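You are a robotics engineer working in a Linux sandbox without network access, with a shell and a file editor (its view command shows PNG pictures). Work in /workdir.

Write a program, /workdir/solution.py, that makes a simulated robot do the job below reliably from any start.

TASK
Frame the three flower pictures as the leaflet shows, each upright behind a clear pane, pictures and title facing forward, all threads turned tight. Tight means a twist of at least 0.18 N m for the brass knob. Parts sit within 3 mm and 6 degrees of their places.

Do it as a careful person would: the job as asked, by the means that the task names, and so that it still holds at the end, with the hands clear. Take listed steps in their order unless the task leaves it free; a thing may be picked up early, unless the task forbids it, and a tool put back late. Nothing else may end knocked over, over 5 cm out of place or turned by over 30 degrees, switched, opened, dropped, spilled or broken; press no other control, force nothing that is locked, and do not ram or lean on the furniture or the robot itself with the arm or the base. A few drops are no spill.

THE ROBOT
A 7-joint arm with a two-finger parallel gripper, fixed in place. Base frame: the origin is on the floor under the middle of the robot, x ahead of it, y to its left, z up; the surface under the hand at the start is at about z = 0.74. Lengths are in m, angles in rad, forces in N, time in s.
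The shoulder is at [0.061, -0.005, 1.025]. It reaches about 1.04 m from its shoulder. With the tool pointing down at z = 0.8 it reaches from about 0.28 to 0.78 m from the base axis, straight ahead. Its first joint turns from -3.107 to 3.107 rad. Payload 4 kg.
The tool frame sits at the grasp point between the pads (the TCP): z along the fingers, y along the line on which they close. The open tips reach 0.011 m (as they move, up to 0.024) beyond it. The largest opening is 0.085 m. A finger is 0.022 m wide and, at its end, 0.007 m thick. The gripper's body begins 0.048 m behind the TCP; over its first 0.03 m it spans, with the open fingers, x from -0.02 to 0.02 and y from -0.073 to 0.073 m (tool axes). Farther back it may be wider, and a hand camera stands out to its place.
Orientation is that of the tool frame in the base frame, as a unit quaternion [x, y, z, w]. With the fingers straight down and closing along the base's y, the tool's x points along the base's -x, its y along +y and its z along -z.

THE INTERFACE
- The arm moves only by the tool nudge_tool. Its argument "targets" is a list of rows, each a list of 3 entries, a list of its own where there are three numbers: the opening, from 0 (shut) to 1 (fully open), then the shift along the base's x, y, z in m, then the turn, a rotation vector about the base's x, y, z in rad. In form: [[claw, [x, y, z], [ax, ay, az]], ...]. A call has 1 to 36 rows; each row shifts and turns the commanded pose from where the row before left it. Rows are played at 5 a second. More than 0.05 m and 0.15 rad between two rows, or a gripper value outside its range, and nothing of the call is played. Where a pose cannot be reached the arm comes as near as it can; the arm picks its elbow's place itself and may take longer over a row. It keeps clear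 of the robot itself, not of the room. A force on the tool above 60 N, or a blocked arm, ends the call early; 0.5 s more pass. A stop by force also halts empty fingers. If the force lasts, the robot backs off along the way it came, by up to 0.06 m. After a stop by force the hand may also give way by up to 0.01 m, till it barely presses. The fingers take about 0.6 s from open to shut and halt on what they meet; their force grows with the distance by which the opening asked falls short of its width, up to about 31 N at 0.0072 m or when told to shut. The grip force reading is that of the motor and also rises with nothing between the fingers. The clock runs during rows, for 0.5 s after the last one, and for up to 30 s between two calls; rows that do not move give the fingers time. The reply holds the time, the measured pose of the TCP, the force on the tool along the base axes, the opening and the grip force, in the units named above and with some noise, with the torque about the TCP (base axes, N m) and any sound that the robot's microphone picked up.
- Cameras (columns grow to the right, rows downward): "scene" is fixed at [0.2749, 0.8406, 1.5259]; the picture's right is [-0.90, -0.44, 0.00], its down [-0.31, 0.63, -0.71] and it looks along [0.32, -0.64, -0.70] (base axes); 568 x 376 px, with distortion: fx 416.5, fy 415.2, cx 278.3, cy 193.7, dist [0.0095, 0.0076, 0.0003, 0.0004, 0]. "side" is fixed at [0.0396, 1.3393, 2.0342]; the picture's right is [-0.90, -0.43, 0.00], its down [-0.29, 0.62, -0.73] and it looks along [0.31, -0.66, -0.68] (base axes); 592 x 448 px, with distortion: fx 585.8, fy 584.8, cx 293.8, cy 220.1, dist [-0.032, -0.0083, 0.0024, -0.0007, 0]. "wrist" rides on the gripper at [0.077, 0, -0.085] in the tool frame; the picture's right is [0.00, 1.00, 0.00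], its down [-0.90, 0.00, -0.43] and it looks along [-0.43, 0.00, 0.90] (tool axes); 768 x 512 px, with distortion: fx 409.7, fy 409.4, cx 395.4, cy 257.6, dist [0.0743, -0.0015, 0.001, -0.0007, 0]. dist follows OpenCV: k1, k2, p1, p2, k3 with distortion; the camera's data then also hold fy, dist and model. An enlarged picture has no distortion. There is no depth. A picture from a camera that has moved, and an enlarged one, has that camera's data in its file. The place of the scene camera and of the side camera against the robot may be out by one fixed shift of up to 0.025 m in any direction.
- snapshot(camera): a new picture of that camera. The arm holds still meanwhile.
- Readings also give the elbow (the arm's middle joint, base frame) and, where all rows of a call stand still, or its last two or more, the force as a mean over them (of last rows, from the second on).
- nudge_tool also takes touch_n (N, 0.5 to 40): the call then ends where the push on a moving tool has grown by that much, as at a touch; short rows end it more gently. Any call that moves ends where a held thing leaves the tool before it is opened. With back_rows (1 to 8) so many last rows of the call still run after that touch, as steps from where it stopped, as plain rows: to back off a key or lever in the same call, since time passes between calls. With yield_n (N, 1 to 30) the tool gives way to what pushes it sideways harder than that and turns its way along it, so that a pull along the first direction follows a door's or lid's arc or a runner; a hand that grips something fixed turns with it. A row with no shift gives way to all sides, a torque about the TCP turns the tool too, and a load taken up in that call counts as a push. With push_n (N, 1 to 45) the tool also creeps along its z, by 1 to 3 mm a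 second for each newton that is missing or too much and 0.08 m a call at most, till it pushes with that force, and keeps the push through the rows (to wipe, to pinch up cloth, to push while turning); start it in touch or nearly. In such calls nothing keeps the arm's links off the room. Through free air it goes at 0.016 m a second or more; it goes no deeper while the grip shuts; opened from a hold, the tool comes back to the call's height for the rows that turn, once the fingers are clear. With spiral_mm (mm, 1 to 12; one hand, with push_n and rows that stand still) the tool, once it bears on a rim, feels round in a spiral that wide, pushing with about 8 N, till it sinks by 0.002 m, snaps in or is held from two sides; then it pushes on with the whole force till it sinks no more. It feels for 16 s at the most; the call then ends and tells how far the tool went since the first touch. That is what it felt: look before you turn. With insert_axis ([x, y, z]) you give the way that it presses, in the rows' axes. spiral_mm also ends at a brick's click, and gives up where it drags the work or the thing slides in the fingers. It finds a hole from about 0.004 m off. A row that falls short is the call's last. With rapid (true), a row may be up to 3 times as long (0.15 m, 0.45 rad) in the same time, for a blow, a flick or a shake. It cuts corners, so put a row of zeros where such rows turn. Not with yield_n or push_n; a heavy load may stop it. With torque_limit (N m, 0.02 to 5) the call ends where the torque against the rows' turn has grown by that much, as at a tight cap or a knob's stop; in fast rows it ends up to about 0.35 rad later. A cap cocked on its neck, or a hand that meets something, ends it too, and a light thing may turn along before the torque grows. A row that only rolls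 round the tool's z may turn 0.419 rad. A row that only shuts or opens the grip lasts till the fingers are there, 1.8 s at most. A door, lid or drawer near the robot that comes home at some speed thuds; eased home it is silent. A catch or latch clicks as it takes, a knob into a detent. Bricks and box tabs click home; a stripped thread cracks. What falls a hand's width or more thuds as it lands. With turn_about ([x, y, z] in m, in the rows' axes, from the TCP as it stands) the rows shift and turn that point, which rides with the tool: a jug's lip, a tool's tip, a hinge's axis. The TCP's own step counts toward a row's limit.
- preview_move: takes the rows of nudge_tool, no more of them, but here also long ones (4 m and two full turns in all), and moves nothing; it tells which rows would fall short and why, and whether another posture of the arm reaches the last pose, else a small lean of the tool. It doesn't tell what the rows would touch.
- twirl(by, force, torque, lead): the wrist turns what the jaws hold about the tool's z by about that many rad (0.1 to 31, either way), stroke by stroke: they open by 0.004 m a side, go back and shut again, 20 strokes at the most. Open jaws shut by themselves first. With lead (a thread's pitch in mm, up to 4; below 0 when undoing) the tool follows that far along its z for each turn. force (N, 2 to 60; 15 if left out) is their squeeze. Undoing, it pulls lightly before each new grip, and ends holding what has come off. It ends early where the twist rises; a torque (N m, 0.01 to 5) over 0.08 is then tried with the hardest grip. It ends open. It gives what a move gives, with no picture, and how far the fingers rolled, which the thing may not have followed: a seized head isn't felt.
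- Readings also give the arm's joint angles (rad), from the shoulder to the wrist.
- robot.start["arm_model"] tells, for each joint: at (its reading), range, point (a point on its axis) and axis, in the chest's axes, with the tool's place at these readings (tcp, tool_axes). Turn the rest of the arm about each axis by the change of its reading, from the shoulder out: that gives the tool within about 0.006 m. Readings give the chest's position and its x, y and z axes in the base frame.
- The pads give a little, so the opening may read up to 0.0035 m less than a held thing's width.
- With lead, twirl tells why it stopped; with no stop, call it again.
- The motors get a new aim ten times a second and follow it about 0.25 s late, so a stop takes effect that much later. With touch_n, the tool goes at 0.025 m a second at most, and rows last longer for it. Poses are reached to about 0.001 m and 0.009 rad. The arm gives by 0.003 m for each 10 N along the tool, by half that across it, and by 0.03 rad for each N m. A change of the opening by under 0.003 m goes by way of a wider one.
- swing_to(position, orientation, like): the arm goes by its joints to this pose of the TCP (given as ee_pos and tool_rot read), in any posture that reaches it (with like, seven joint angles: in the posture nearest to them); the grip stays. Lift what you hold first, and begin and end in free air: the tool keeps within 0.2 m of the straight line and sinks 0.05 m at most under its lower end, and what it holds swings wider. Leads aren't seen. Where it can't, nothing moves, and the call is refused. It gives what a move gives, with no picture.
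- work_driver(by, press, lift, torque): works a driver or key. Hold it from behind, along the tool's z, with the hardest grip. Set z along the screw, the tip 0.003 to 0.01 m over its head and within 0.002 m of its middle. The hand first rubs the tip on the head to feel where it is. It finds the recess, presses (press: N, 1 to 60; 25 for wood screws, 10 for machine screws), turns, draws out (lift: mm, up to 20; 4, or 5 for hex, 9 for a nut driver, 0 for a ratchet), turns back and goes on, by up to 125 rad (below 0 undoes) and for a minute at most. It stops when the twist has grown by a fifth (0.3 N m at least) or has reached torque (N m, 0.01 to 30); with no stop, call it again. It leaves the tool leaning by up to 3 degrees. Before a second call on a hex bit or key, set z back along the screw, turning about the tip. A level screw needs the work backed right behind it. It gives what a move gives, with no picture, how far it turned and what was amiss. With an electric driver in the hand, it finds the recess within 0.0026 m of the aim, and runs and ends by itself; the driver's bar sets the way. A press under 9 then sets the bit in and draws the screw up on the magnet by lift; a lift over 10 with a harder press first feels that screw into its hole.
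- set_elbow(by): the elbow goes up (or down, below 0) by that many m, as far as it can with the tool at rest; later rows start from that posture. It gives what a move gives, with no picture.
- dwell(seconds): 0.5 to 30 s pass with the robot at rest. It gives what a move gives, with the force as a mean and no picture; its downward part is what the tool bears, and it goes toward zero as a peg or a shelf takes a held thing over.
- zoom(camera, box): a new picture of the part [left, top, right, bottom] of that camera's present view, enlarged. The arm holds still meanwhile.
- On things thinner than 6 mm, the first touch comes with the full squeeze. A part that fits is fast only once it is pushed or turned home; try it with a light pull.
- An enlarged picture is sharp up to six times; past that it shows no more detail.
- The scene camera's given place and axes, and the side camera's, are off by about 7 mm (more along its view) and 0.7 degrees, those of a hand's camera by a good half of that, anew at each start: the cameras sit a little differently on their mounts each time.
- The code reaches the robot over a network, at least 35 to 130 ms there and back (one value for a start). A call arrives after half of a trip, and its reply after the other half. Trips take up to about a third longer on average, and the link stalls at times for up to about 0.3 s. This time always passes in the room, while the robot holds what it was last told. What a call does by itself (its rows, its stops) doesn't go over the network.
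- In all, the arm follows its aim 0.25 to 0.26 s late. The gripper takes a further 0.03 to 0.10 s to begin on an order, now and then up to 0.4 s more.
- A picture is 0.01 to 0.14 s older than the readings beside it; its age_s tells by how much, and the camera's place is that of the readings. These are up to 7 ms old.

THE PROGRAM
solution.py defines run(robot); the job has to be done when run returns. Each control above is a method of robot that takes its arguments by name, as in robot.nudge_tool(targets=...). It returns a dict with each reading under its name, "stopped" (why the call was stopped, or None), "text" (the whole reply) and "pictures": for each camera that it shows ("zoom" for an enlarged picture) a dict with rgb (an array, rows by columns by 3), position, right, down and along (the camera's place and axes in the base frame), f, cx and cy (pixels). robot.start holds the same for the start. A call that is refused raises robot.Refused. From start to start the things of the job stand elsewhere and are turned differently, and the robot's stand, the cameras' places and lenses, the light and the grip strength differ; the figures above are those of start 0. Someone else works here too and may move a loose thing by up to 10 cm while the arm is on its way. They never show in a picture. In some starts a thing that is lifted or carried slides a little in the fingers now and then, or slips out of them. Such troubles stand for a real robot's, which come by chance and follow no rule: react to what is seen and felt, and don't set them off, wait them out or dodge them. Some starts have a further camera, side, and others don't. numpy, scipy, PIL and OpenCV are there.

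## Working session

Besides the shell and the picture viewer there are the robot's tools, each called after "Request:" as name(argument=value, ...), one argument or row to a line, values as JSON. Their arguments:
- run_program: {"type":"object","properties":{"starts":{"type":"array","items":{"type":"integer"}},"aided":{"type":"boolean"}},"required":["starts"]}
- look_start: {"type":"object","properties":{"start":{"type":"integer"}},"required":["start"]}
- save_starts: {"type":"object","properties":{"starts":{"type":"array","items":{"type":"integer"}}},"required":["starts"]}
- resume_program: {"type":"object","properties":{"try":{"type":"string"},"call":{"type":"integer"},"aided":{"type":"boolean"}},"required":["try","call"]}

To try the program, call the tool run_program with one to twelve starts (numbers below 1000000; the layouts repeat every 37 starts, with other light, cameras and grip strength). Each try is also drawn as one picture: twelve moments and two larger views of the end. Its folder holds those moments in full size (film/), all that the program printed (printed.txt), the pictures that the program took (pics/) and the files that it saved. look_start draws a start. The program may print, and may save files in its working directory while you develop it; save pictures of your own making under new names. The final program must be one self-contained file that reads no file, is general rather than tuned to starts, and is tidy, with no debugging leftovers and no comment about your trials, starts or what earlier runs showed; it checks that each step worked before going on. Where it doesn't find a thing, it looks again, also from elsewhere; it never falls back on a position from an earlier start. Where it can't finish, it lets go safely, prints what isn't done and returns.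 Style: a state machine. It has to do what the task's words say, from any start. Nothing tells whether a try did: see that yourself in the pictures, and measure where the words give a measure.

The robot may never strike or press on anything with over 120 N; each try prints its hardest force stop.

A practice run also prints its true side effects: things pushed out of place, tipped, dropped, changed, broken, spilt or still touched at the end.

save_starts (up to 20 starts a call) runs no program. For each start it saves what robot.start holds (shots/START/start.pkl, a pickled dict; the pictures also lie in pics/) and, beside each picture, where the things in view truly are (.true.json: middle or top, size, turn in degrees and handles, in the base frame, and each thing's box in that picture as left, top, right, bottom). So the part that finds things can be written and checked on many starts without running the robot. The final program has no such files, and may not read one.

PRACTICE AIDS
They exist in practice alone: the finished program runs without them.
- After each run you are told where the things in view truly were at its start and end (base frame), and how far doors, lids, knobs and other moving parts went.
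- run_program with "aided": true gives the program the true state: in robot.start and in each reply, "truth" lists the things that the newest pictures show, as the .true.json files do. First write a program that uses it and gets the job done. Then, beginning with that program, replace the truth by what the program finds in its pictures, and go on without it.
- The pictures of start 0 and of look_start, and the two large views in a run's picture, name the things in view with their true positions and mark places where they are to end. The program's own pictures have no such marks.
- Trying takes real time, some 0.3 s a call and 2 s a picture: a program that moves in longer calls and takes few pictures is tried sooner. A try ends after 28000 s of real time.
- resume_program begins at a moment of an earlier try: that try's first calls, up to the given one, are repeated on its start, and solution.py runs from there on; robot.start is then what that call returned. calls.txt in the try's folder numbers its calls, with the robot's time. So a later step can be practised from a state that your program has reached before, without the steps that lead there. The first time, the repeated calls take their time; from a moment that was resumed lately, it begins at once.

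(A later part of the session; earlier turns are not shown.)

View /tmp/m.png

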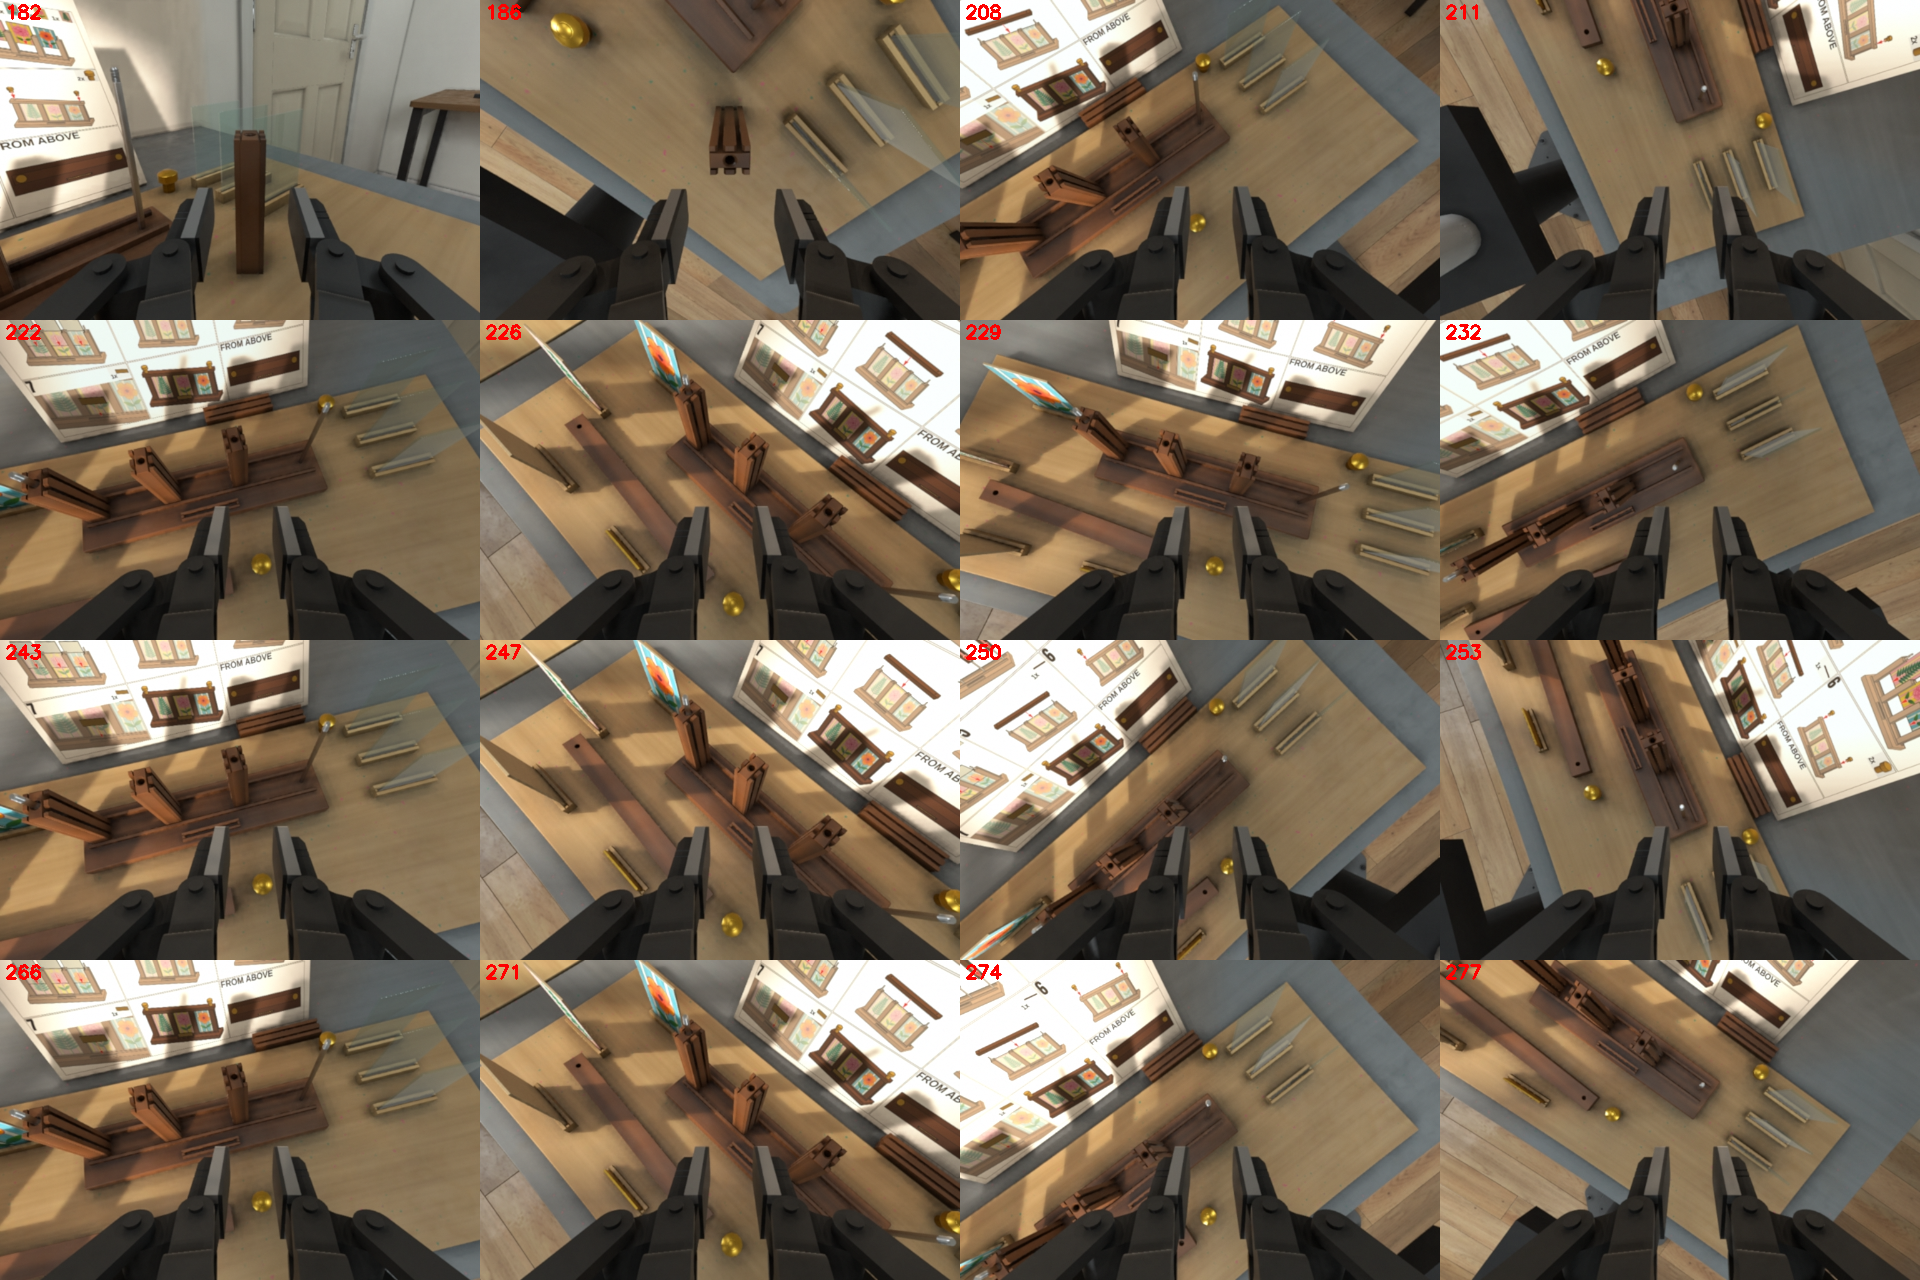

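```bash
cd /workdir; cat src/f_plan.py
```

```text
# ---------------------------------------------------------------------------------- planning

STANDOFF = 0.07         # from here the hand looks at a part before it goes in
LIFT = 0.03
NARROW_PLAY = 0.006     # for the fingers, where a part lies close to something
REGRASP_COST = 1.5
EARLY_COST = 1.0
SHALLOW_COST = 4        # a shallow grip gives way easily, so the camera had better see the sheet's lower end
OPEN_GROUND = (-0.13, 0)    # on the board, before the foot
TABLE_RIM = (0.0305, 0.01, 0.05, 0.01)  # how far beyond each of the board's edges a part's middle is still well on the table
TROUBLE_COST = 1.2      # of a pose of the tool like one at which a step has failed
PUSHED = (POST, KNOB)   # the parts that are not flat enough to be slid by bearing on them


@dataclass(eq=False)
class Transfer:
    """One pick and put: with the part seen as turned by alike, the hand takes it by grasp and brings it to target."""
    part: Part
    alike: np.ndarray
    grasp: Grasp
    target: np.ndarray
    place: Place            # None where the part is only put down
    fall: float
    cost: float

    @property
    def pick(self):
        return self.part.pose @ self.alike @ self.grasp.tool

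    @property
    def entry(self):
        return self.place.entry if self.place else self.part.kind.slot_depth * (abs(self.target[2, 2]) > 0.99)


def topples(kind, where):
    """Whether a part that is put down so will fall over or roll."""
    return np.abs(where[2, 2] if kind is KNOB else where[2, :3]).max() < 0.95


def backed(tool, by):
    return tool @ pose(-by * Z)


class Planner:
    """Chooses among the grasps for one part."""

    def __init__(self, arm, room, part, troubles=(), grasps=None):
        self.arm, self.room, self.part, self.kind, self.troubles = arm, room, part, part.kind, troubles
        self.obstacles = room.obstacles(part)
        self.grasps = grasps or self.kind.grasps
        self.tools = np.array([g.tool for g in self.grasps])
        self.costs = np.array([g.cost for g in self.grasps])
        self.shallow = np.array([g.press > 0 for g in self.grasps])
        self.checked = {}

    def strain(self, where, rise, among=slice(None)):
        tools = where @ self.tools[among]
        strain = np.max([self.arm.strain(t) for t in (tools, backed(tools, STANDOFF), pose(rise * Z) @ tools)], axis=0)
        return strain + sum(TROUBLE_COST * ((np.abs(tools - trouble) * (1, 1, 1, 8)).max((1, 2)) < 0.2)
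                            for trouble in self.troubles)

    def has_room(self, where, index):
        """Whether the hand can come and go for this grasp."""
        key = (where.tobytes(), index)
        if key not in self.checked:
            grasp = self.grasps[index]
            tool, spare = where @ grasp.tool, 0.4 * (grasp.play - NARROW_PLAY)
            poses = [backed(tool, by) for by in (0, 0.02, 0.045, STANDOFF)] + [shifted(tool, LIFT * Z)]
            self.checked[key] = (hand(grasp.width, spare).at(tool).clear_of(self.obstacles, 0.0012)
                                 and hand(grasp.opening, spare).at(poses).clear_of(self.obstacles, 0.0012)
                                 and (grasp.made or hand(grasp.opening, 0.001).at(grasp.tool).clear_of(self.kind.solid, 0.0012)))
        return self.checked[key]

    def endings(self, place):
        """The grasps that can set the part into its place, the best first: their indices, costs and the part's falls."""
        target = self.room.target(place)
        costs = self.costs + self.kind.tilt_cost([g.tilt for g in self.grasps]) * (1 + SHALLOW_COST * self.shallow) \
            + self.strain(target, place.entry + 0.035)
        falls = np.full(len(costs), np.inf)
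        for index in np.flatnonzero(np.isfinite(costs)):
            falls[index] = next((fall for fall in np.arange(0, self.kind.fall + 0.001, 0.004)
                                 if self.has_room(shifted(target, (fall - 0.002) * Z), index)), np.inf)
        costs += 8 * falls
        indices = np.argsort(costs)[:np.isfinite(costs).sum()]
        return indices, costs[indices], falls[indices]

    def best(self, where, indices, costs):
        """The cheapest of these grasps with which the part can be taken from where: (cost, alike, rank)."""
        totals = np.array([costs + self.strain(where @ alike, LIFT, indices) for alike in self.kind.alike])
        for flat in np.argsort(totals, axis=None)[:np.isfinite(totals).sum()]:
            which, rank = np.unravel_index(flat, totals.shape)
            if self.has_room(where @ self.kind.alike[which], indices[rank]):
                return totals[which, rank], self.kind.alike[which], rank
        return np.inf, None, None

    def transfer(self, place):
        """The next pick and put towards the place: straight there, or by way of a spot for a new grip."""
        indices, costs, falls = self.endings(place)
        cost, alike, rank = self.best(self.part.pose, indices, costs)
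        straight = None if alike is None else Transfer(self.part, alike, self.grasps[indices[rank]],
                                                       self.room.target(place), place, falls[rank], cost)
        if cost < costs.min(initial=np.inf) + REGRASP_COST:
            return straight
        return self.detour(self.onward(place), cost) or straight

    def onward(self, place):
        """A function that tells what it costs to bring the part from a spot to its place, or the least that it can."""
        indices, costs, _ = self.endings(place)

        def cost(spot, least):
            if least:
                return min(np.min(costs + self.strain(spot @ alike, LIFT, indices), initial=np.inf) for alike in self.kind.alike)
            return self.best(spot, indices, costs)[0]
        return cost

    def detour(self, onward, limit=np.inf, spots=None):
        """The pick and put to the spot that is best with the cost of going on from it, if that is under the limit."""
        strains = self.strain(self.part.pose, LIFT)
        firsts = np.array([i for i in np.flatnonzero(np.isfinite(strains)) if self.has_room(self.part.pose, i)], int)
        options, chosen = [], None
        for spot, extra in (spots or self.room.spots(self.part)) if len(firsts) else ():
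            first = self.costs[firsts] + strains[firsts] + self.strain(spot, LIFT, firsts) + REGRASP_COST + extra
            if self.kind.stands and abs(spot[2, 2]) > 0.99:
                up = spot[2] @ self.tools[firsts]
                first += SHALLOW_COST * self.shallow[firsts] * self.kind.tilt_cost(np.degrees(np.arctan2(up[:, 0], -up[:, 2])), 2)
            options.append((first.min() + onward(spot, True), first, spot))
        for bound, first, spot in sorted(options, key=lambda option: option[0])[:80]:
            if bound >= limit - 0.1:
                break
            fall, rank = next(((fall, rank) for fall in ((0.0, 0.003, 0.006) if self.kind is RAIL else (0.0,))
                               for rank in np.argsort(first)[:np.isfinite(first).sum()]
                               if self.has_room(shifted(spot, fall * Z), firsts[rank])), (0.0, None))
            total = np.inf if rank is None else first[rank] + 200 * fall + onward(spot, False)
            if total < limit:
                limit, chosen = total, Transfer(self.part, pose(), self.grasps[firsts[rank]], spot, None, fall, total)
        return chosen

    def parking(self, origin):
        """The best spot for putting down the held part, which came from origin, and how far it will fall there."""
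        spots = self.room.spots(self.part, lying=True) + [(origin, 1 + 3 * topples(self.kind, origin))]
        options = sorted(((extra + self.strain(spot, LIFT)[0] + 2 * distance(spot, self.arm.pose), spot)
                          for spot, extra in spots), key=lambda option: option[0])
        for fall, (cost, spot) in itertools.product((0.0, 0.005, 0.012, 0.02, 0.035), options):
            if np.isfinite(cost) and self.has_room(shifted(spot, fall * Z), 0):
                return spot, fall
        raise Setback(f"there is no room for the {self.kind.name}")


@functools.cache
def shallow_grasps(kind):
    """Grasps for a sheet that lies on something: the leading corners of the pads only just take its side edges."""
    half, width, grasps = kind.size[2] / 2, kind.size[1], []
    edge = np.arange(-half, half, 0.0005)[:, None] * Z
    points = [(z * Z, 0) for z in (half - 0.012, half - 0.018, 0, 0.018 - half, 0.012 - half)]
    for grasp, depth in itertools.product(grasps_across(Y, width, points, ((0, 0),)), (0.003, 0.0002, -0.0008)):
        along, _, inward = grasp.tool[0, :3]
        if abs(inward) < 0.6 or grasp.tilt % 10:
            continue
        tool = shifted(grasp.tool, (depth - 0.011 * abs(along)) * np.sign(inward) * X)
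        x, _, z = apply(inverse(tool), edge).T
        contact = 0.0005 * np.sum((np.abs(x) < 0.011) & (z < tip_reach(width) + max(0.0015 - depth, 0) / abs(inward)))
        if contact >= 0.0025:
            grasps.append(Grasp(tool, width, grasp.tilt, 1 + 0.003 / contact - 150 * depth, NARROW_PLAY, 0.0055 - depth))
    return grasps


@functools.cache
def pinches(kind):
    """Grasps for a sheet that leans on something: across its thickness, at a corner or the middle of an edge."""
    points = [((kind.size / 2 - 0.01) * (0, y, z), 2.5) for y in (-1, 0, 1) for z in (-1, 0, 1) if y or z]
    return [replace(grasp, tilt=np.inf, play=play, cost=grasp.cost + 0.01 / play) for play in (0.016, NARROW_PLAY)
            for grasp in grasps_across(X, kind.size[0], points, ((0.002, 0),), step=15)]


def rim_grasps(knob):
    """Grasps from above for a knob in any pose: its rims give a hold from every side."""
    grasps = []
    for bearing, cant in itertools.product(range(0, 180, 15), (0, -10, 10, -20, 20)):
        frame = inverse(knob.pose) @ shifted(turn(Z, bearing) @ turn(X, cant), knob.pose[:3, 3])
        rims = apply(inverse(frame), KNOB.outline[:, :3])
        contacts = np.array([rims[side > side.max() - 0.0005].mean(0) for side in (rims[:, 1], -rims[:, 1])])
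        skew, width, step = np.ptp(contacts, axis=0)
        points = [(contacts.mean(0) + (aside, 0, -step / 2), 1.5 + 2 * np.hypot(skew, step) / width + 200 * abs(aside))
                  for aside in (0, -0.006, 0.006) if abs(aside) + skew / 2 < 0.0085]
        grasps += [replace(grasp, tool=frame @ grasp.tool, tilt=np.inf, play=play, cost=grasp.cost + 0.005 / play)
                   for grasp in grasps_across(Y, round(width, 3), points, ((0.005, 0), (0.0025, 0.5)), step=9)
                   for play in (0.014, NARROW_PLAY) if abs(grasp.tilt) < 70]
    return grasps


def awkward_grasps(part):
    """For a part that the usual grasps cannot get at: narrow ones, and ones that only serve to take it elsewhere."""
    kind = part.kind
    grasps = [replace(grasp, play=NARROW_PLAY, cost=grasp.cost + 1) for grasp in kind.grasps]
    if kind.stands:
        return kind.grasps + grasps + shallow_grasps(kind) + pinches(kind)
    if kind is KNOB:
        return grasps + [replace(grasp, tool=spin @ grasp.tool, tilt=np.inf, play=0.024) for spin in kind.alike[:6]
                         for grasp in grasps_across(Y, 0.015, [(-0.012 * Z, 1)], ((0.004, 0),)) if abs(grasp.tilt) >= 125]
    along, up = np.eye(3)[kind.size.argmax()], np.eye(3)[np.abs(part.pose[2, :3]).argmax()]
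    if along @ up:
        return grasps
    up = up * np.sign(part.pose[2, :3] @ up)
    across = np.cross(along, up)
    length, width, height = (abs(kind.size @ axis) for axis in (along, across, up))
    for cant, side, tilt in itertools.product((0, -9, 9, -17, 17), (1, -1), range(-60, 61, 10)):
        rotation = (turn(along, cant) @ turn(across, tilt))[:3, :3] @ np.column_stack([side * along, side * across, -up])
        down, slant = apply(turn(along, cant), -up), abs(np.sin(np.radians(cant)))
        level = (width * slant + height * up @ down) / 2 - 0.011 * abs(np.sin(np.radians(tilt)))
        for shift, depth, play in itertools.product(np.linspace(-0.3, 0.3, 7), (0.0035, 0.006, 0.009), (NARROW_PLAY, 0.011)):
            if depth > 0.004 or abs(tilt) <= 10:
                tips = shift * length * along + (level + depth) * down
                cost = 1 + 0.01 / depth + 0.01 / play + 5 * slant + 20 * length * abs(shift) + abs(tilt) / 100
                grasps.append(Grasp(pose(tips - tip_reach(width) * rotation[:, 2], rotation),
                                    width + 0.0085 * slant, np.inf, cost, play))
    return grasps


def turn_over(arm, room, part, troubles):
    """A pick and put that only leaves a sheet or a knob better placed, or None."""
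    def prospect(spot, least):
        hidden = len(part.kind.alike) == 1 and room.faces_away(spot)
        return 2.5 if topples(part.kind, spot) else 3 * abs(spot[2, 0]) + 6 * hidden
    if part.kind in (POST, RAIL):
        return None
    move = Planner(arm, room, part, troubles, awkward_grasps(part)).detour(prospect, spots=room.spots(part) + room.brinks(part))
    return bring_out(arm, room, part, troubles) if move is None and part.kind is KNOB else move


def bring_out(arm, room, knob, troubles):
    """A pick and put that takes a knob as it lies to open ground, with its top towards the robot, or None."""
    def prospect(spot, least):
        local = inverse(room.board) @ spot
        return 10 * np.linalg.norm(local[:2, 3] - OPEN_GROUND) + 2 * local[0, 2]
    planner = Planner(arm, room, knob, troubles, rim_grasps(knob))
    return planner.detour(prospect, spots=room.free_spots(knob, [pose(rotation=knob.pose[:3, :3])]))


def next_transfer(arm, room, place, troubles):
    """The best pick and put towards filling the place, or None."""
    parts = room.loose(place.kind)
    for awkward in (False, True):
        options = [Planner(arm, room, part, troubles, awkward and awkward_grasps(part)).transfer(place)
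                   for part in parts if not part.unread]
        if any(options):
            return min(filter(None, options), key=lambda option: option.cost)
    return next(filter(None, (turn_over(arm, room, part, troubles) for part in parts)), None)


@dataclass(eq=False)
class Drag:
    """The shut fingers slide a part by the shift, from this pose of the tool: they bear on a flat part and push others."""
    part: Part
    tool: np.ndarray
    shift: np.ndarray


def cramp_of(arm, room, rail):
    """A function that tells how cramped a grasp from above would be after a shift of the rail."""
    usual = [grasp for grasp in RAIL.grasps if grasp.tilt in (-10, 0, 10) and grasp.cost < 0.6]
    planner = Planner(arm, room, rail, grasps=usual + [replace(grasp, play=NARROW_PLAY) for grasp in usual])
    now = inverse(room.board) @ rail.pose
    heading = turn(Z, np.degrees(np.arctan2(-now[0, 1], now[1, 1])))

    def cramp(shift):
        spot = shifted(heading, (now[:3, 3] + shift @ room.board[:3, :3]) * (1, 1, 0))
        return next((3 * (grasp.play == NARROW_PLAY) for rest in rests(RAIL, pose(), spot)[:1]
                     for index, grasp in enumerate(planner.grasps) if planner.has_room(room.board @ rest, index)), 10)
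    return cramp


def drag_tools(part, shift):
    """The poses of the tool with the finger tips behind a part that is pushed, or just over the middle of another."""
    point = part.pose[:3, 3] + part.kind.size @ np.abs(part.up @ part.pose[:3, :3]) / 2 * part.up + 0.002 * Z
    if part.kind in PUSHED:
        behind = 1 / np.max(np.abs(shift @ part.pose[:3, :3]) / (part.kind.size / 2 + 0.014))
        point = part.pose[:3, 3] - behind * shift - (0.045 if extent(part.kind, part.pose)[2] > 0.05 else 0.006) * Z
    upright = pose(tip_reach(0) * Z, FORWARD)
    return np.array([shifted(turn(Z, bearing) @ turn(Y, -tilt) @ upright, point + tilt / 5000 * Z)
                     for bearing in range(0, 360, 15) for tilt in (0, 20, 35, 50)])


def next_drag(arm, room, part):
    """The best way to slide a part that cannot be gripped where it lies towards open ground, or None."""
    obstacles, things, up = room.obstacles(part), room.things(part), part.up
    futile = [unit(drag.shift) for drag in room.drags if distance(drag.part.pose, part.pose) < 0.003]
    lengths, cramp, options = (0.03, 0.045, 0.06, 0.1, 0.15), None, []
    if part.kind is RAIL:
        lengths, cramp = (0.004, 0.007, 0.01, 0.013, 0.016, 0.02, *lengths), cramp_of(arm, room, part)
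    for length, bearing in itertools.product(lengths, range(0, 360, 18)):
        shift = room.board[:3, :3] @ apply(turn(Z, bearing), length * X)
        climb = max(-(up @ shift) / up[2], 0) * Z
        way = part.kind.solid.at([shifted(part.pose, s * (shift + climb) + 0.002 * Z) for s in np.linspace(0.2, 1, 9)])
        spot = apply(inverse(room.board), part.pose[:3, 3] + shift)[:2]
        if way.clear_of(things, min(part.solid.gap(things), 0.004) - 0.001) and np.all(beyond_board(spot[None]) < TABLE_RIM):
            blocked = not way.clear_of(obstacles, min(part.solid.gap(obstacles), 0) - 0.002)
            cost = (10 * (blocked or climb[2] > 0.002) + cramp(shift) + 24 * length if cramp
                    else 3 * blocked + room.random.uniform(0, 1))
            cost += 6 * sum(direction @ unit(shift) > 0.7 for direction in futile)
            options.append((cost + 25 * np.linalg.norm(spot - OPEN_GROUND), shift))
    for _, shift in sorted(options, key=lambda option: option[0]):
        tools = drag_tools(part, shift)
        strains = arm.strain(tools) + arm.strain(pose(shift) @ tools) + arm.strain(pose(0.05 * Z) @ tools)
        for tool in tools[np.argsort(strains)[:np.isfinite(strains).sum()]]:
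            way = [shifted(tool, s * shift + rise * Z) for s in np.linspace(0, 1, 6) for rise in (0.003, 0.05)]
            gets_behind = part.kind not in PUSHED or hand(0.0).at(way[:2]).clear_of(part.solid, 0.002)
            if gets_behind and hand(0.0, 0.003).at(way).clear_of(obstacles, 0.001):
                return Drag(part, tool, shift)
    return None


def early_move(arm, room, troubles):
    """A transfer or a drag for a part that the hand could hardly get at once the frame stands before it, or None."""
    for part in room.loose(RAIL, KNOB):
        place = next(place for place in PLACES if place.kind is part.kind)
        later = Planner(arm, room.before(place), part)
        plan, onward = later.transfer(place), later.onward(place)
        must = plan is None or part.kind is KNOB and room.behind_foot(part.pose)
        move = Planner(arm, room, part, troubles).detour(onward, np.inf if must else plan.cost - EARLY_COST)
        if move is None and must:
            move = Planner(arm, room, part, troubles, awkward_grasps(part)).detour(onward) \
                or turn_over(arm, room, part, troubles) or next_drag(arm, room, part)
        if move:
            return move
    return None


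def next_move(arm, room, places, troubles):
    """The transfer or drag that best serves the first of the open places, or None. The pictures may go in any order."""
    kind = places[0].kind
    step = [place for place in places if place.kind in FRONTS] if kind in FRONTS else places[:1]
    transfers = (next_transfer(arm, room, place, troubles) for place in step)
    drags = (next_drag(arm, room, part) for part in room.loose(kind))
    return next(filter(None, itertools.chain(transfers, drags)), None)


# ---------------------------------------------------------------------------------- places to look from

def camera_over(frame, point, away, bearing, tilt):
    """The tool pose from which the wrist camera looks at a point; bearing and tilt are taken in the frame."""
    rotation = (frame @ turn(Z, bearing) @ turn(Y, -tilt))[:3, :3] @ FORWARD
    camera = pose(rotation=rotation) @ CAMERA
    return pose(point - away * camera[:3, 2] - camera[:3, 3], rotation)


def stance(arm, obstacles, frame, point, away, bearing, tilt):
    """The easy pose that comes nearest to looking at a point of the frame in this way."""
    options = []
    for farther, aside, steeper in itertools.product((0, -0.05, 0.05), range(-60, 61, 15), range(-45, 46, 15)):
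        tool = camera_over(frame, apply(frame, np.array(point)), away + farther, bearing + aside, tilt - steeper)
        options.append((abs(farther) / 0.1 + abs(aside) / 40 + abs(steeper) / 40 + arm.strain(tool), tool))
    for cost, tool in sorted(options, key=lambda option: option[0]):
        if np.isfinite(cost) and hand(arm.claw).at(tool).clear_of(obstacles, 0.02):
            return tool
    raise NoWay("there is no place to look from")


def shown(view, points, normals, blockers):
    """Which of these patches a view shows from near enough and squarely enough."""
    rays = view.eye - points
    good = (np.linalg.norm(rays, axis=1) < 0.55) & (np.sum(unit(rays) * normals, 1) > 0.5)
    good &= view.inside(view.project(points), 30)
    good[good] = view.sees(points[good], blockers + view.hand.grown(0.004))
    return good


def vantage(arm, room, obstacles, views, points, normals, weights):
    """The easy pose from which the wrist camera shows most of what the views so far have missed."""
    random, blockers = room.random, room.blockers()
    weights = weights * 0.25 ** sum(shown(view, points, normals, blockers) for view in views)
    ahead, options = unit((room.board[:3, 3] - arm.shoulder)[:2]), []
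    for point in points[random.choice(len(points), 400, p=weights / weights.sum())]:
        bearing = np.degrees(np.arctan2(*(point - arm.shoulder)[1::-1])) + random.uniform(-70, 70)
        tool = camera_over(pose(), point, random.uniform(0.25, 0.42), bearing, random.uniform(-15, 75))
        tool = tool @ pose(-random.uniform(0, 0.1) * X)
        strain, facing = arm.strain(tool), unit((backed(tool, arm.hand_length)[:3, 3] - arm.shoulder)[:2]) @ ahead
        if strain < 1 and facing > 0.3 and hand(arm.claw).at(tool).clear_of(obstacles, 0.02):
            gain = weights[shown(arm.last_view.moved_to(tool), points, normals, blockers)].sum()
            options.append((gain * (1 - 0.4 * strain - 0.3 * distance(tool, arm.pose)), tool))
    if not options:
        raise NoWay("there is no place to look from")
    return max(options, key=lambda option: option[0])[1]
```

Request:
save_starts(
  starts=[2016],
)

```text
shots/2016: start.pkl, pics/000_scene.true.json, pics/000_wrist.true.json, pics/000_side.true.json
```

```bash
cd /workdir; cat dev/fake.py dev/drops.py dev/kdrops.py dev/base.py; sed -n 1,230p src/b_shapes.py | grep -n "SPAN\|TABLE_LEVEL\|^POST\|^STANDS\|^GROUND\|^PANE\|^KNOB" | cut -c1-200; ls shots | tr '\n' ' '
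```

```text
# kinematic stand-in robot: no physics, for catching plain bugs offline
class Fake:
    class Refused(Exception): pass
    def __init__(s,st,T):
        s.start=dict(st,truth=T); s.T=T; s.p=pose(st['ee_pos'],Rotation.from_quat(st['tool_rot']).as_matrix()); s.t=0; s.o=.085
    def reply(s,**k): return dict(dict(stopped=None,text='',time=s.t,ee_pos=s.p[:3,3].copy(),tool_rot=Rotation.from_matrix(s.p[:3,:3]).as_quat(),opening=s.o,grasp_force=0,wrist_force=[0,0,0],torque=[0,0,0],truth=s.T,elbow=[0,0,1.4]),**{'joint angles':[0]*7},**k)
    def nudge_tool(s,targets,**k):
        assert len(targets)<=36
        for c,d,w in targets:
            assert np.linalg.norm(d)<=.05 and np.linalg.norm(w)<=.42
            s.p=pose(s.p[:3,3]+d,rotation_of(w)@s.p[:3,:3]); s.o=c*.085; s.t+=.2
        s.t+=.6; return s.reply()
    def preview_move(s,targets): return dict(text='every row is in reach')
    def swing_to(s,position,orientation,like): s.p=pose(position,Rotation.from_quat(orientation).as_matrix()); s.t+=8; return s.reply()
    def snapshot(s,camera):
        c=s.p@CAMERA; return s.reply(pictures={camera:dict(s.start['pictures']['wrist'],rgb=np.zeros((512,768,3),np.uint8),position=c[:3,3],right=c[:3,0],down=c[:3,1],along=c[:3,2])})
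# dev only: lets each sheet go once on its way, to practise the recovery
MOST_VIEWS, MOST_EFFORTS = 17, 14
DROPPED, SKIPPED, ALL_PLACES = [], Counter(), list(PLACES)
Room.missing = lambda s: Counter(p.kind for p in ALL_PLACES) - SKIPPED - Counter(p.kind for p in s.parts)
_carry, _give_up, _go = Job.carry, Job.give_up, Arm.go
INJECT = [None]
def carry(self):
    t = self.transfer; first = self.open_places()[0]
    if t.part.kind.stands and first not in DROPPED and ALL_PLACES.index(first) in globals().get('DROPS', range(14)):
        DROPPED.append(first); INJECT[0] = np.random.default_rng(int(abs(self.arm.pose[0, 3]) * 1e7)).uniform()
    try: return _carry(self)
    finally: INJECT[0] = None
def go(self, poses, step=0.045):
    if INJECT[0] is None: return _go(self, poses, step)
    rows = self.rows(poses, step); k = int(INJECT[0] * len(rows)); INJECT[0] = None
    wide = min(1.0, (self.opening + 0.007) / FULL_OPENING)
    rows = rows[:k] + [[wide, *r[1:]] for r in (rows[k:] + [self.row()] * 3)[:3]]
    self.play(rows); self.grip(0.0); note('INJECTED DROP', k, self.pose[:3, 3], self.opening)
    raise Setback('the held thing left the tool')
def give_up(self):
    if self.room is None or self.held is not None: return _give_up(self)
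    kind = next(iter(self.room.missing()), self.open_places()[0].kind if self.open_places() else None)
    place = next((p for p in self.open_places() if p.kind is kind), None)
    note('SKIP', kind and kind.name, self.reason)
    if place is None: return _give_up(self)
    PLACES.remove(place); SKIPPED[kind] += 1; self.efforts = 0; self.focus = None; self.room.doubtful = []
    odd = [p for p in self.room.loose(kind) if not p.in_stand]
    self.room.parts = [p for p in self.room.parts if p not in odd]
    self.clear_hand()
    return self.choose
Job.carry, Job.give_up, Arm.go = carry, give_up, go
# dev only: lets knobs go early on their way, to practise the recovery
_carry, _go = Job.carry, Arm.go
INJECT, COUNT = [None], [0]
def carry(self):
    t = self.transfer
    if t.part.kind is KNOB and COUNT[0] < globals().get('KDROPS', 2) and np.isfinite(t.grasp.tilt):
        COUNT[0] += 1; INJECT[0] = np.random.default_rng(int(abs(self.arm.pose[0, 3]) * 1e7)).uniform(0.1, 0.45)
    try: return _carry(self)
    finally: INJECT[0] = None
def go(self, poses, step=0.045):
    if INJECT[0] is None: return _go(self, poses, step)
    rows = self.rows(poses, step); k = int(INJECT[0] * len(rows)); INJECT[0] = None
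    wide = min(1.0, (self.opening + 0.007) / FULL_OPENING)
    rows = rows[:k] + [[wide, *r[1:]] for r in (rows[k:] + [self.row()] * 3)[:3]]
    self.play(rows); self.grip(0.0); note('INJECTED DROP', k, self.pose[:3, 3], self.opening)
    raise Setback('the held thing left the tool')
Job.carry, Arm.go = carry, go
import numpy as np, cv2, pickle
from scipy.spatial.transform import Rotation as Rot
def unit(v):
    v=np.asarray(v,float); return v/np.linalg.norm(v)
def frame(z,y):
    z=unit(z); y=np.asarray(y,float); y=unit(y-z*(y@z)); return np.column_stack([np.cross(y,z),y,z])
def rot(v): return Rot.from_rotvec(np.asarray(v,float)).as_matrix()
CAM=np.array([0.077,0,-0.085]); ALONG=unit([-0.4309,0,0.9024])
class Arm:
    def __init__(s,robot):
        s.robot=robot; s.take(robot.start); s.claw=min(1,robot.start['opening']/0.085); s.cp=s.p.copy(); s.cR=s.R.copy()
    def take(s,r):
        s.last=r; s.p=np.array(r['ee_pos']); s.R=Rot.from_quat(r['tool_rot']).as_matrix(); s.F=np.array(r['wrist_force']); return r
    def rows(s,p,R,claw,step=0.04,turn=0.14):
        d=np.asarray(p)-s.cp; w=Rot.from_matrix(R@s.cR.T).as_rotvec()
        n=int(max(1,np.ceil(np.linalg.norm(d)/step),np.ceil(np.linalg.norm(w)/turn)))
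        return [[claw,list(map(float,d/n)),list(map(float,w/n))]]*n
    def go(s,p=None,R=None,claw=None,step=0.04,turn=0.14,hold=0,**kw):
        p=s.cp if p is None else np.asarray(p,float); R=s.cR if R is None else R
        if claw is not None: s.claw=claw
        rows=s.rows(p,R,s.claw,step,turn)+[[s.claw,[0,0,0],[0,0,0]]]*hold
        for i in range(0,len(rows),36):
            r=s.take(s.robot.nudge_tool(targets=rows[i:i+36],**kw))
            if r['stopped']: break
        if r['stopped'] or kw.get('push_n') or kw.get('yield_n'):
            s.cp=s.p.copy(); s.cR=s.R.copy()
            if r['stopped']: print('STOP',r['stopped'])
        else: s.cp=p.copy(); s.cR=R.copy()
        return r
    def show(s,tag=''):
        r=s.last
        print(tag,'t',r['time'],'p',s.p,'err mm',np.round((s.p-s.cp)*1e3,1),'rerr',np.round(Rot.from_matrix(s.R@s.cR.T).as_rotvec(),4),'F',r['wrist_force'],'T',r['torque'],'op',r['opening'],r['grasp_force'],'q',r['joint angles'],r['stopped'], r.get('sound'))
    def snap(s,cam='wrist'):
        return s.robot.snapshot(camera=cam)['pictures'][cam]
    def look(s,target,dist,R):
        p=np.asarray(target)-R@ALONG*dist-R@CAM
        s.go(p,R); s.show('look')
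        return s.snap()
DOWN=frame([0,0,-1],[0,1,0])
class Kin:
    def __init__(s,start):
        m=start['arm_model']; s.at=np.array(m['at']); s.lo,s.hi=np.array(m['range']).T
        o=np.array(start['chest position']); A=np.array(start['chest axes']).T
        s.pt=np.array(m['point'])@A.T+o; s.ax=np.array([unit(A@a) for a in m['axis']])
        s.tcp=A@np.array(m['tcp'])+o; s.R0=A@np.array(m['tool_axes']).T
        s.K=[np.array([[0,-z,y],[z,0,-x],[-y,x,0]]) for x,y,z in s.ax]
    def fk(s,q):
        R=np.eye(3); t=np.zeros(3); P=np.empty((7,3)); A=np.empty((7,3))
        for i in range(7):
            P[i]=R@s.pt[i]+t; A[i]=R@s.ax[i]; d=q[i]-s.at[i]; K=s.K[i]
            R=R@(np.eye(3)+np.sin(d)*K+(1-np.cos(d))*K@K); t=P[i]-R@s.pt[i]
        return R@s.tcp+t,R@s.R0,P,A
    def solve(s,p,R,q,it=60):
        q=np.array(q,float); mid=(s.lo+s.hi)/2; half=(s.hi-s.lo)/2
        for k in range(it):
            pp,RR,P,A=s.fk(q); e=np.r_[p-pp,0.3*cv2.Rodrigues(R@RR.T)[0].ravel()]
            J=np.vstack([np.cross(A,pp-P).T,0.3*A.T]); Ji=J.T@np.linalg.inv(J@J.T+1e-4*np.eye(6))
            g=-((q-mid)/half)**7; g[2]-=0.5*q[2]
            dq=Ji@e+(np.eye(7)-Ji@J)@g*(0.5 if k<it-10 else 0)
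            q=np.clip(q+dq*min(1,0.4/(np.abs(dq).max()+1e-9)),s.lo,s.hi)
        return q,np.linalg.norm(e)
    def best(s,p,R):
        out=[]; az=np.arctan2(p[1],p[0]-0.06)
        for q7 in (-2.5,0,2.5):
            for q6 in (1.2,-1):
                q,e=s.solve(np.asarray(p),R,[az,0.6,0,1.5,0,q6,q7])
                if e<1e-3: out.append((np.sum((2*(q-(s.lo+s.hi)/2)/(s.hi-s.lo))**8)+q[2]**2+0.1*q[4]**2,q))
        return min(out,key=lambda x:x[0])[1] if out else None
def swing(a,kin,p,R):
    q=kin.best(p,R)
    r=a.take(a.robot.swing_to(position=list(map(float,p)),orientation=list(map(float,Rot.from_matrix(R).as_quat())),like=list(map(float,q))))
    a.cp=np.array(p,float); a.cR=R.copy(); print('want',np.round(q,2)); a.show('swing')
def pitch(t): return rot([0,-np.radians(t),0])
def yaw(t): return rot([0,0,np.radians(t)])
def project(pic,P):
    d=np.atleast_2d(P)-pic['position']; x=d@pic['right']; y=d@pic['down']; z=d@pic['along']
    x=x/z; y=y/z
    if 'dist' in pic:
        k1,k2,p1,p2,k3=pic['dist']; r=x*x+y*y; g=1+k1*r+k2*r*r+k3*r**3
        x,y=x*g+2*p1*x*y+p2*(r+2*x*x),y*g+p1*(r+2*y*y)+2*p2*x*y
    return np.c_[pic['f']*x+pic['cx'],pic.get('fy',pic['f'])*y+pic['cy']]
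def zoomat(a,pic,P,w,cam='wrist'):
    c=project(pic,P)[0]; H,W=pic['rgb'].shape[:2]; h=w*H/W
    x=np.clip(c[0]-w/2,0,W-w); y=np.clip(c[1]-h/2,0,H-h)
    return a.robot.zoom(camera=cam,box=[int(x),int(y),int(x+w),int(y+h)])['pictures']['zoom']
def settle(a,p,R,claw=None):
    p=np.asarray(p,float)
    a.go(p,R,claw=claw,hold=2)
    for i in range(3):
        e=np.linalg.norm(p-a.p); w=np.linalg.norm(Rot.from_matrix(R@a.R.T).as_rotvec())
        if e<0.0004 and w<0.003: break
        if e>0.004: print('SHORT',a.last['text'][:300].replace('\n',' | '))
        a.cp=a.p.copy(); a.cR=a.R.copy(); a.go(p,R,hold=2)
60:BOARD_SPAN = (-0.230, 0.110, -0.410, 0.410)
61:TABLE_LEVEL = -0.012
62:GROUND = Boxes.spanning((-0.8, 0.8, -1, 1, -0.2, TABLE_LEVEL), (*BOARD_SPAN, -0.1, 0))
65:STAND_SPANS = stand_spans(TALL_STANDS, 0.045, 0.014) + stand_spans(LOW_STANDS, 0.040, 0.007)
66:STANDS = Boxes.spanning(*STAND_SPANS)
67:BOARD_EDGE = rectangle(*BOARD_SPAN, -0.0003, 0.01)
68:BOARD = Shape(np.vstack([BOARD_EDGE, tops(STAND_SPANS)]), NO_BOXES)
70:FOOT_SPAN = (-0.0498, 0.0338, -0.1695, 0.1695)
74:RIB_SPANS = [(s * 0.0157, s * 0.020, -0.16, 0.16, 0.02, 0.0257) for s in (-1, 1)] \
76:FOOT_BODY = Boxes.spanning((*FOOT_SPAN, 0, 0.02), *RIB_SPANS,
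78:PLAIN_FOOT = Shape(np.vstack([rectangle(*FOOT_SPAN, 0.019)]
80:                   Boxes.spanning((*FOOT_SPAN, 0, 0.0188)))
81:FOOT = Shape(np.vstack([PLAIN_FOOT.outline, tops(RIB_SPANS)]
87:LEAFLET_SPAN = (0.0, 0.297, -0.21, 0.21)    # x runs up the page from the middle of its lower edge
89:LEAFLET = Shape(rectangle(*LEAFLET_SPAN, 0, 0.01), Boxes.spanning((*LEAFLET_SPAN, -0.1, -0.001)))
176:POST_POINTS = [(z * Z, cost) for z, cost in ((0.042, 0), (0.02, 0.3), (0, 0.5), (-0.02, 0.3), (-0.042, 0))]
177:POST = block("post", "walnut", (0.028, 0.022, 0.114), alike=HALF_TURNS,
189:PANE = sheet("pane", "acrylic", alike=HALF_TURNS, **TALL_SHEET)
198:KNOB = knob()
0 1 10 11 12 13 14 15 16 17 18 19 2 20 2016 21 22 23 24 25 26 27 28 29 3 30 31 32 33 34 35 36 4 5 6 7 8 9 
```

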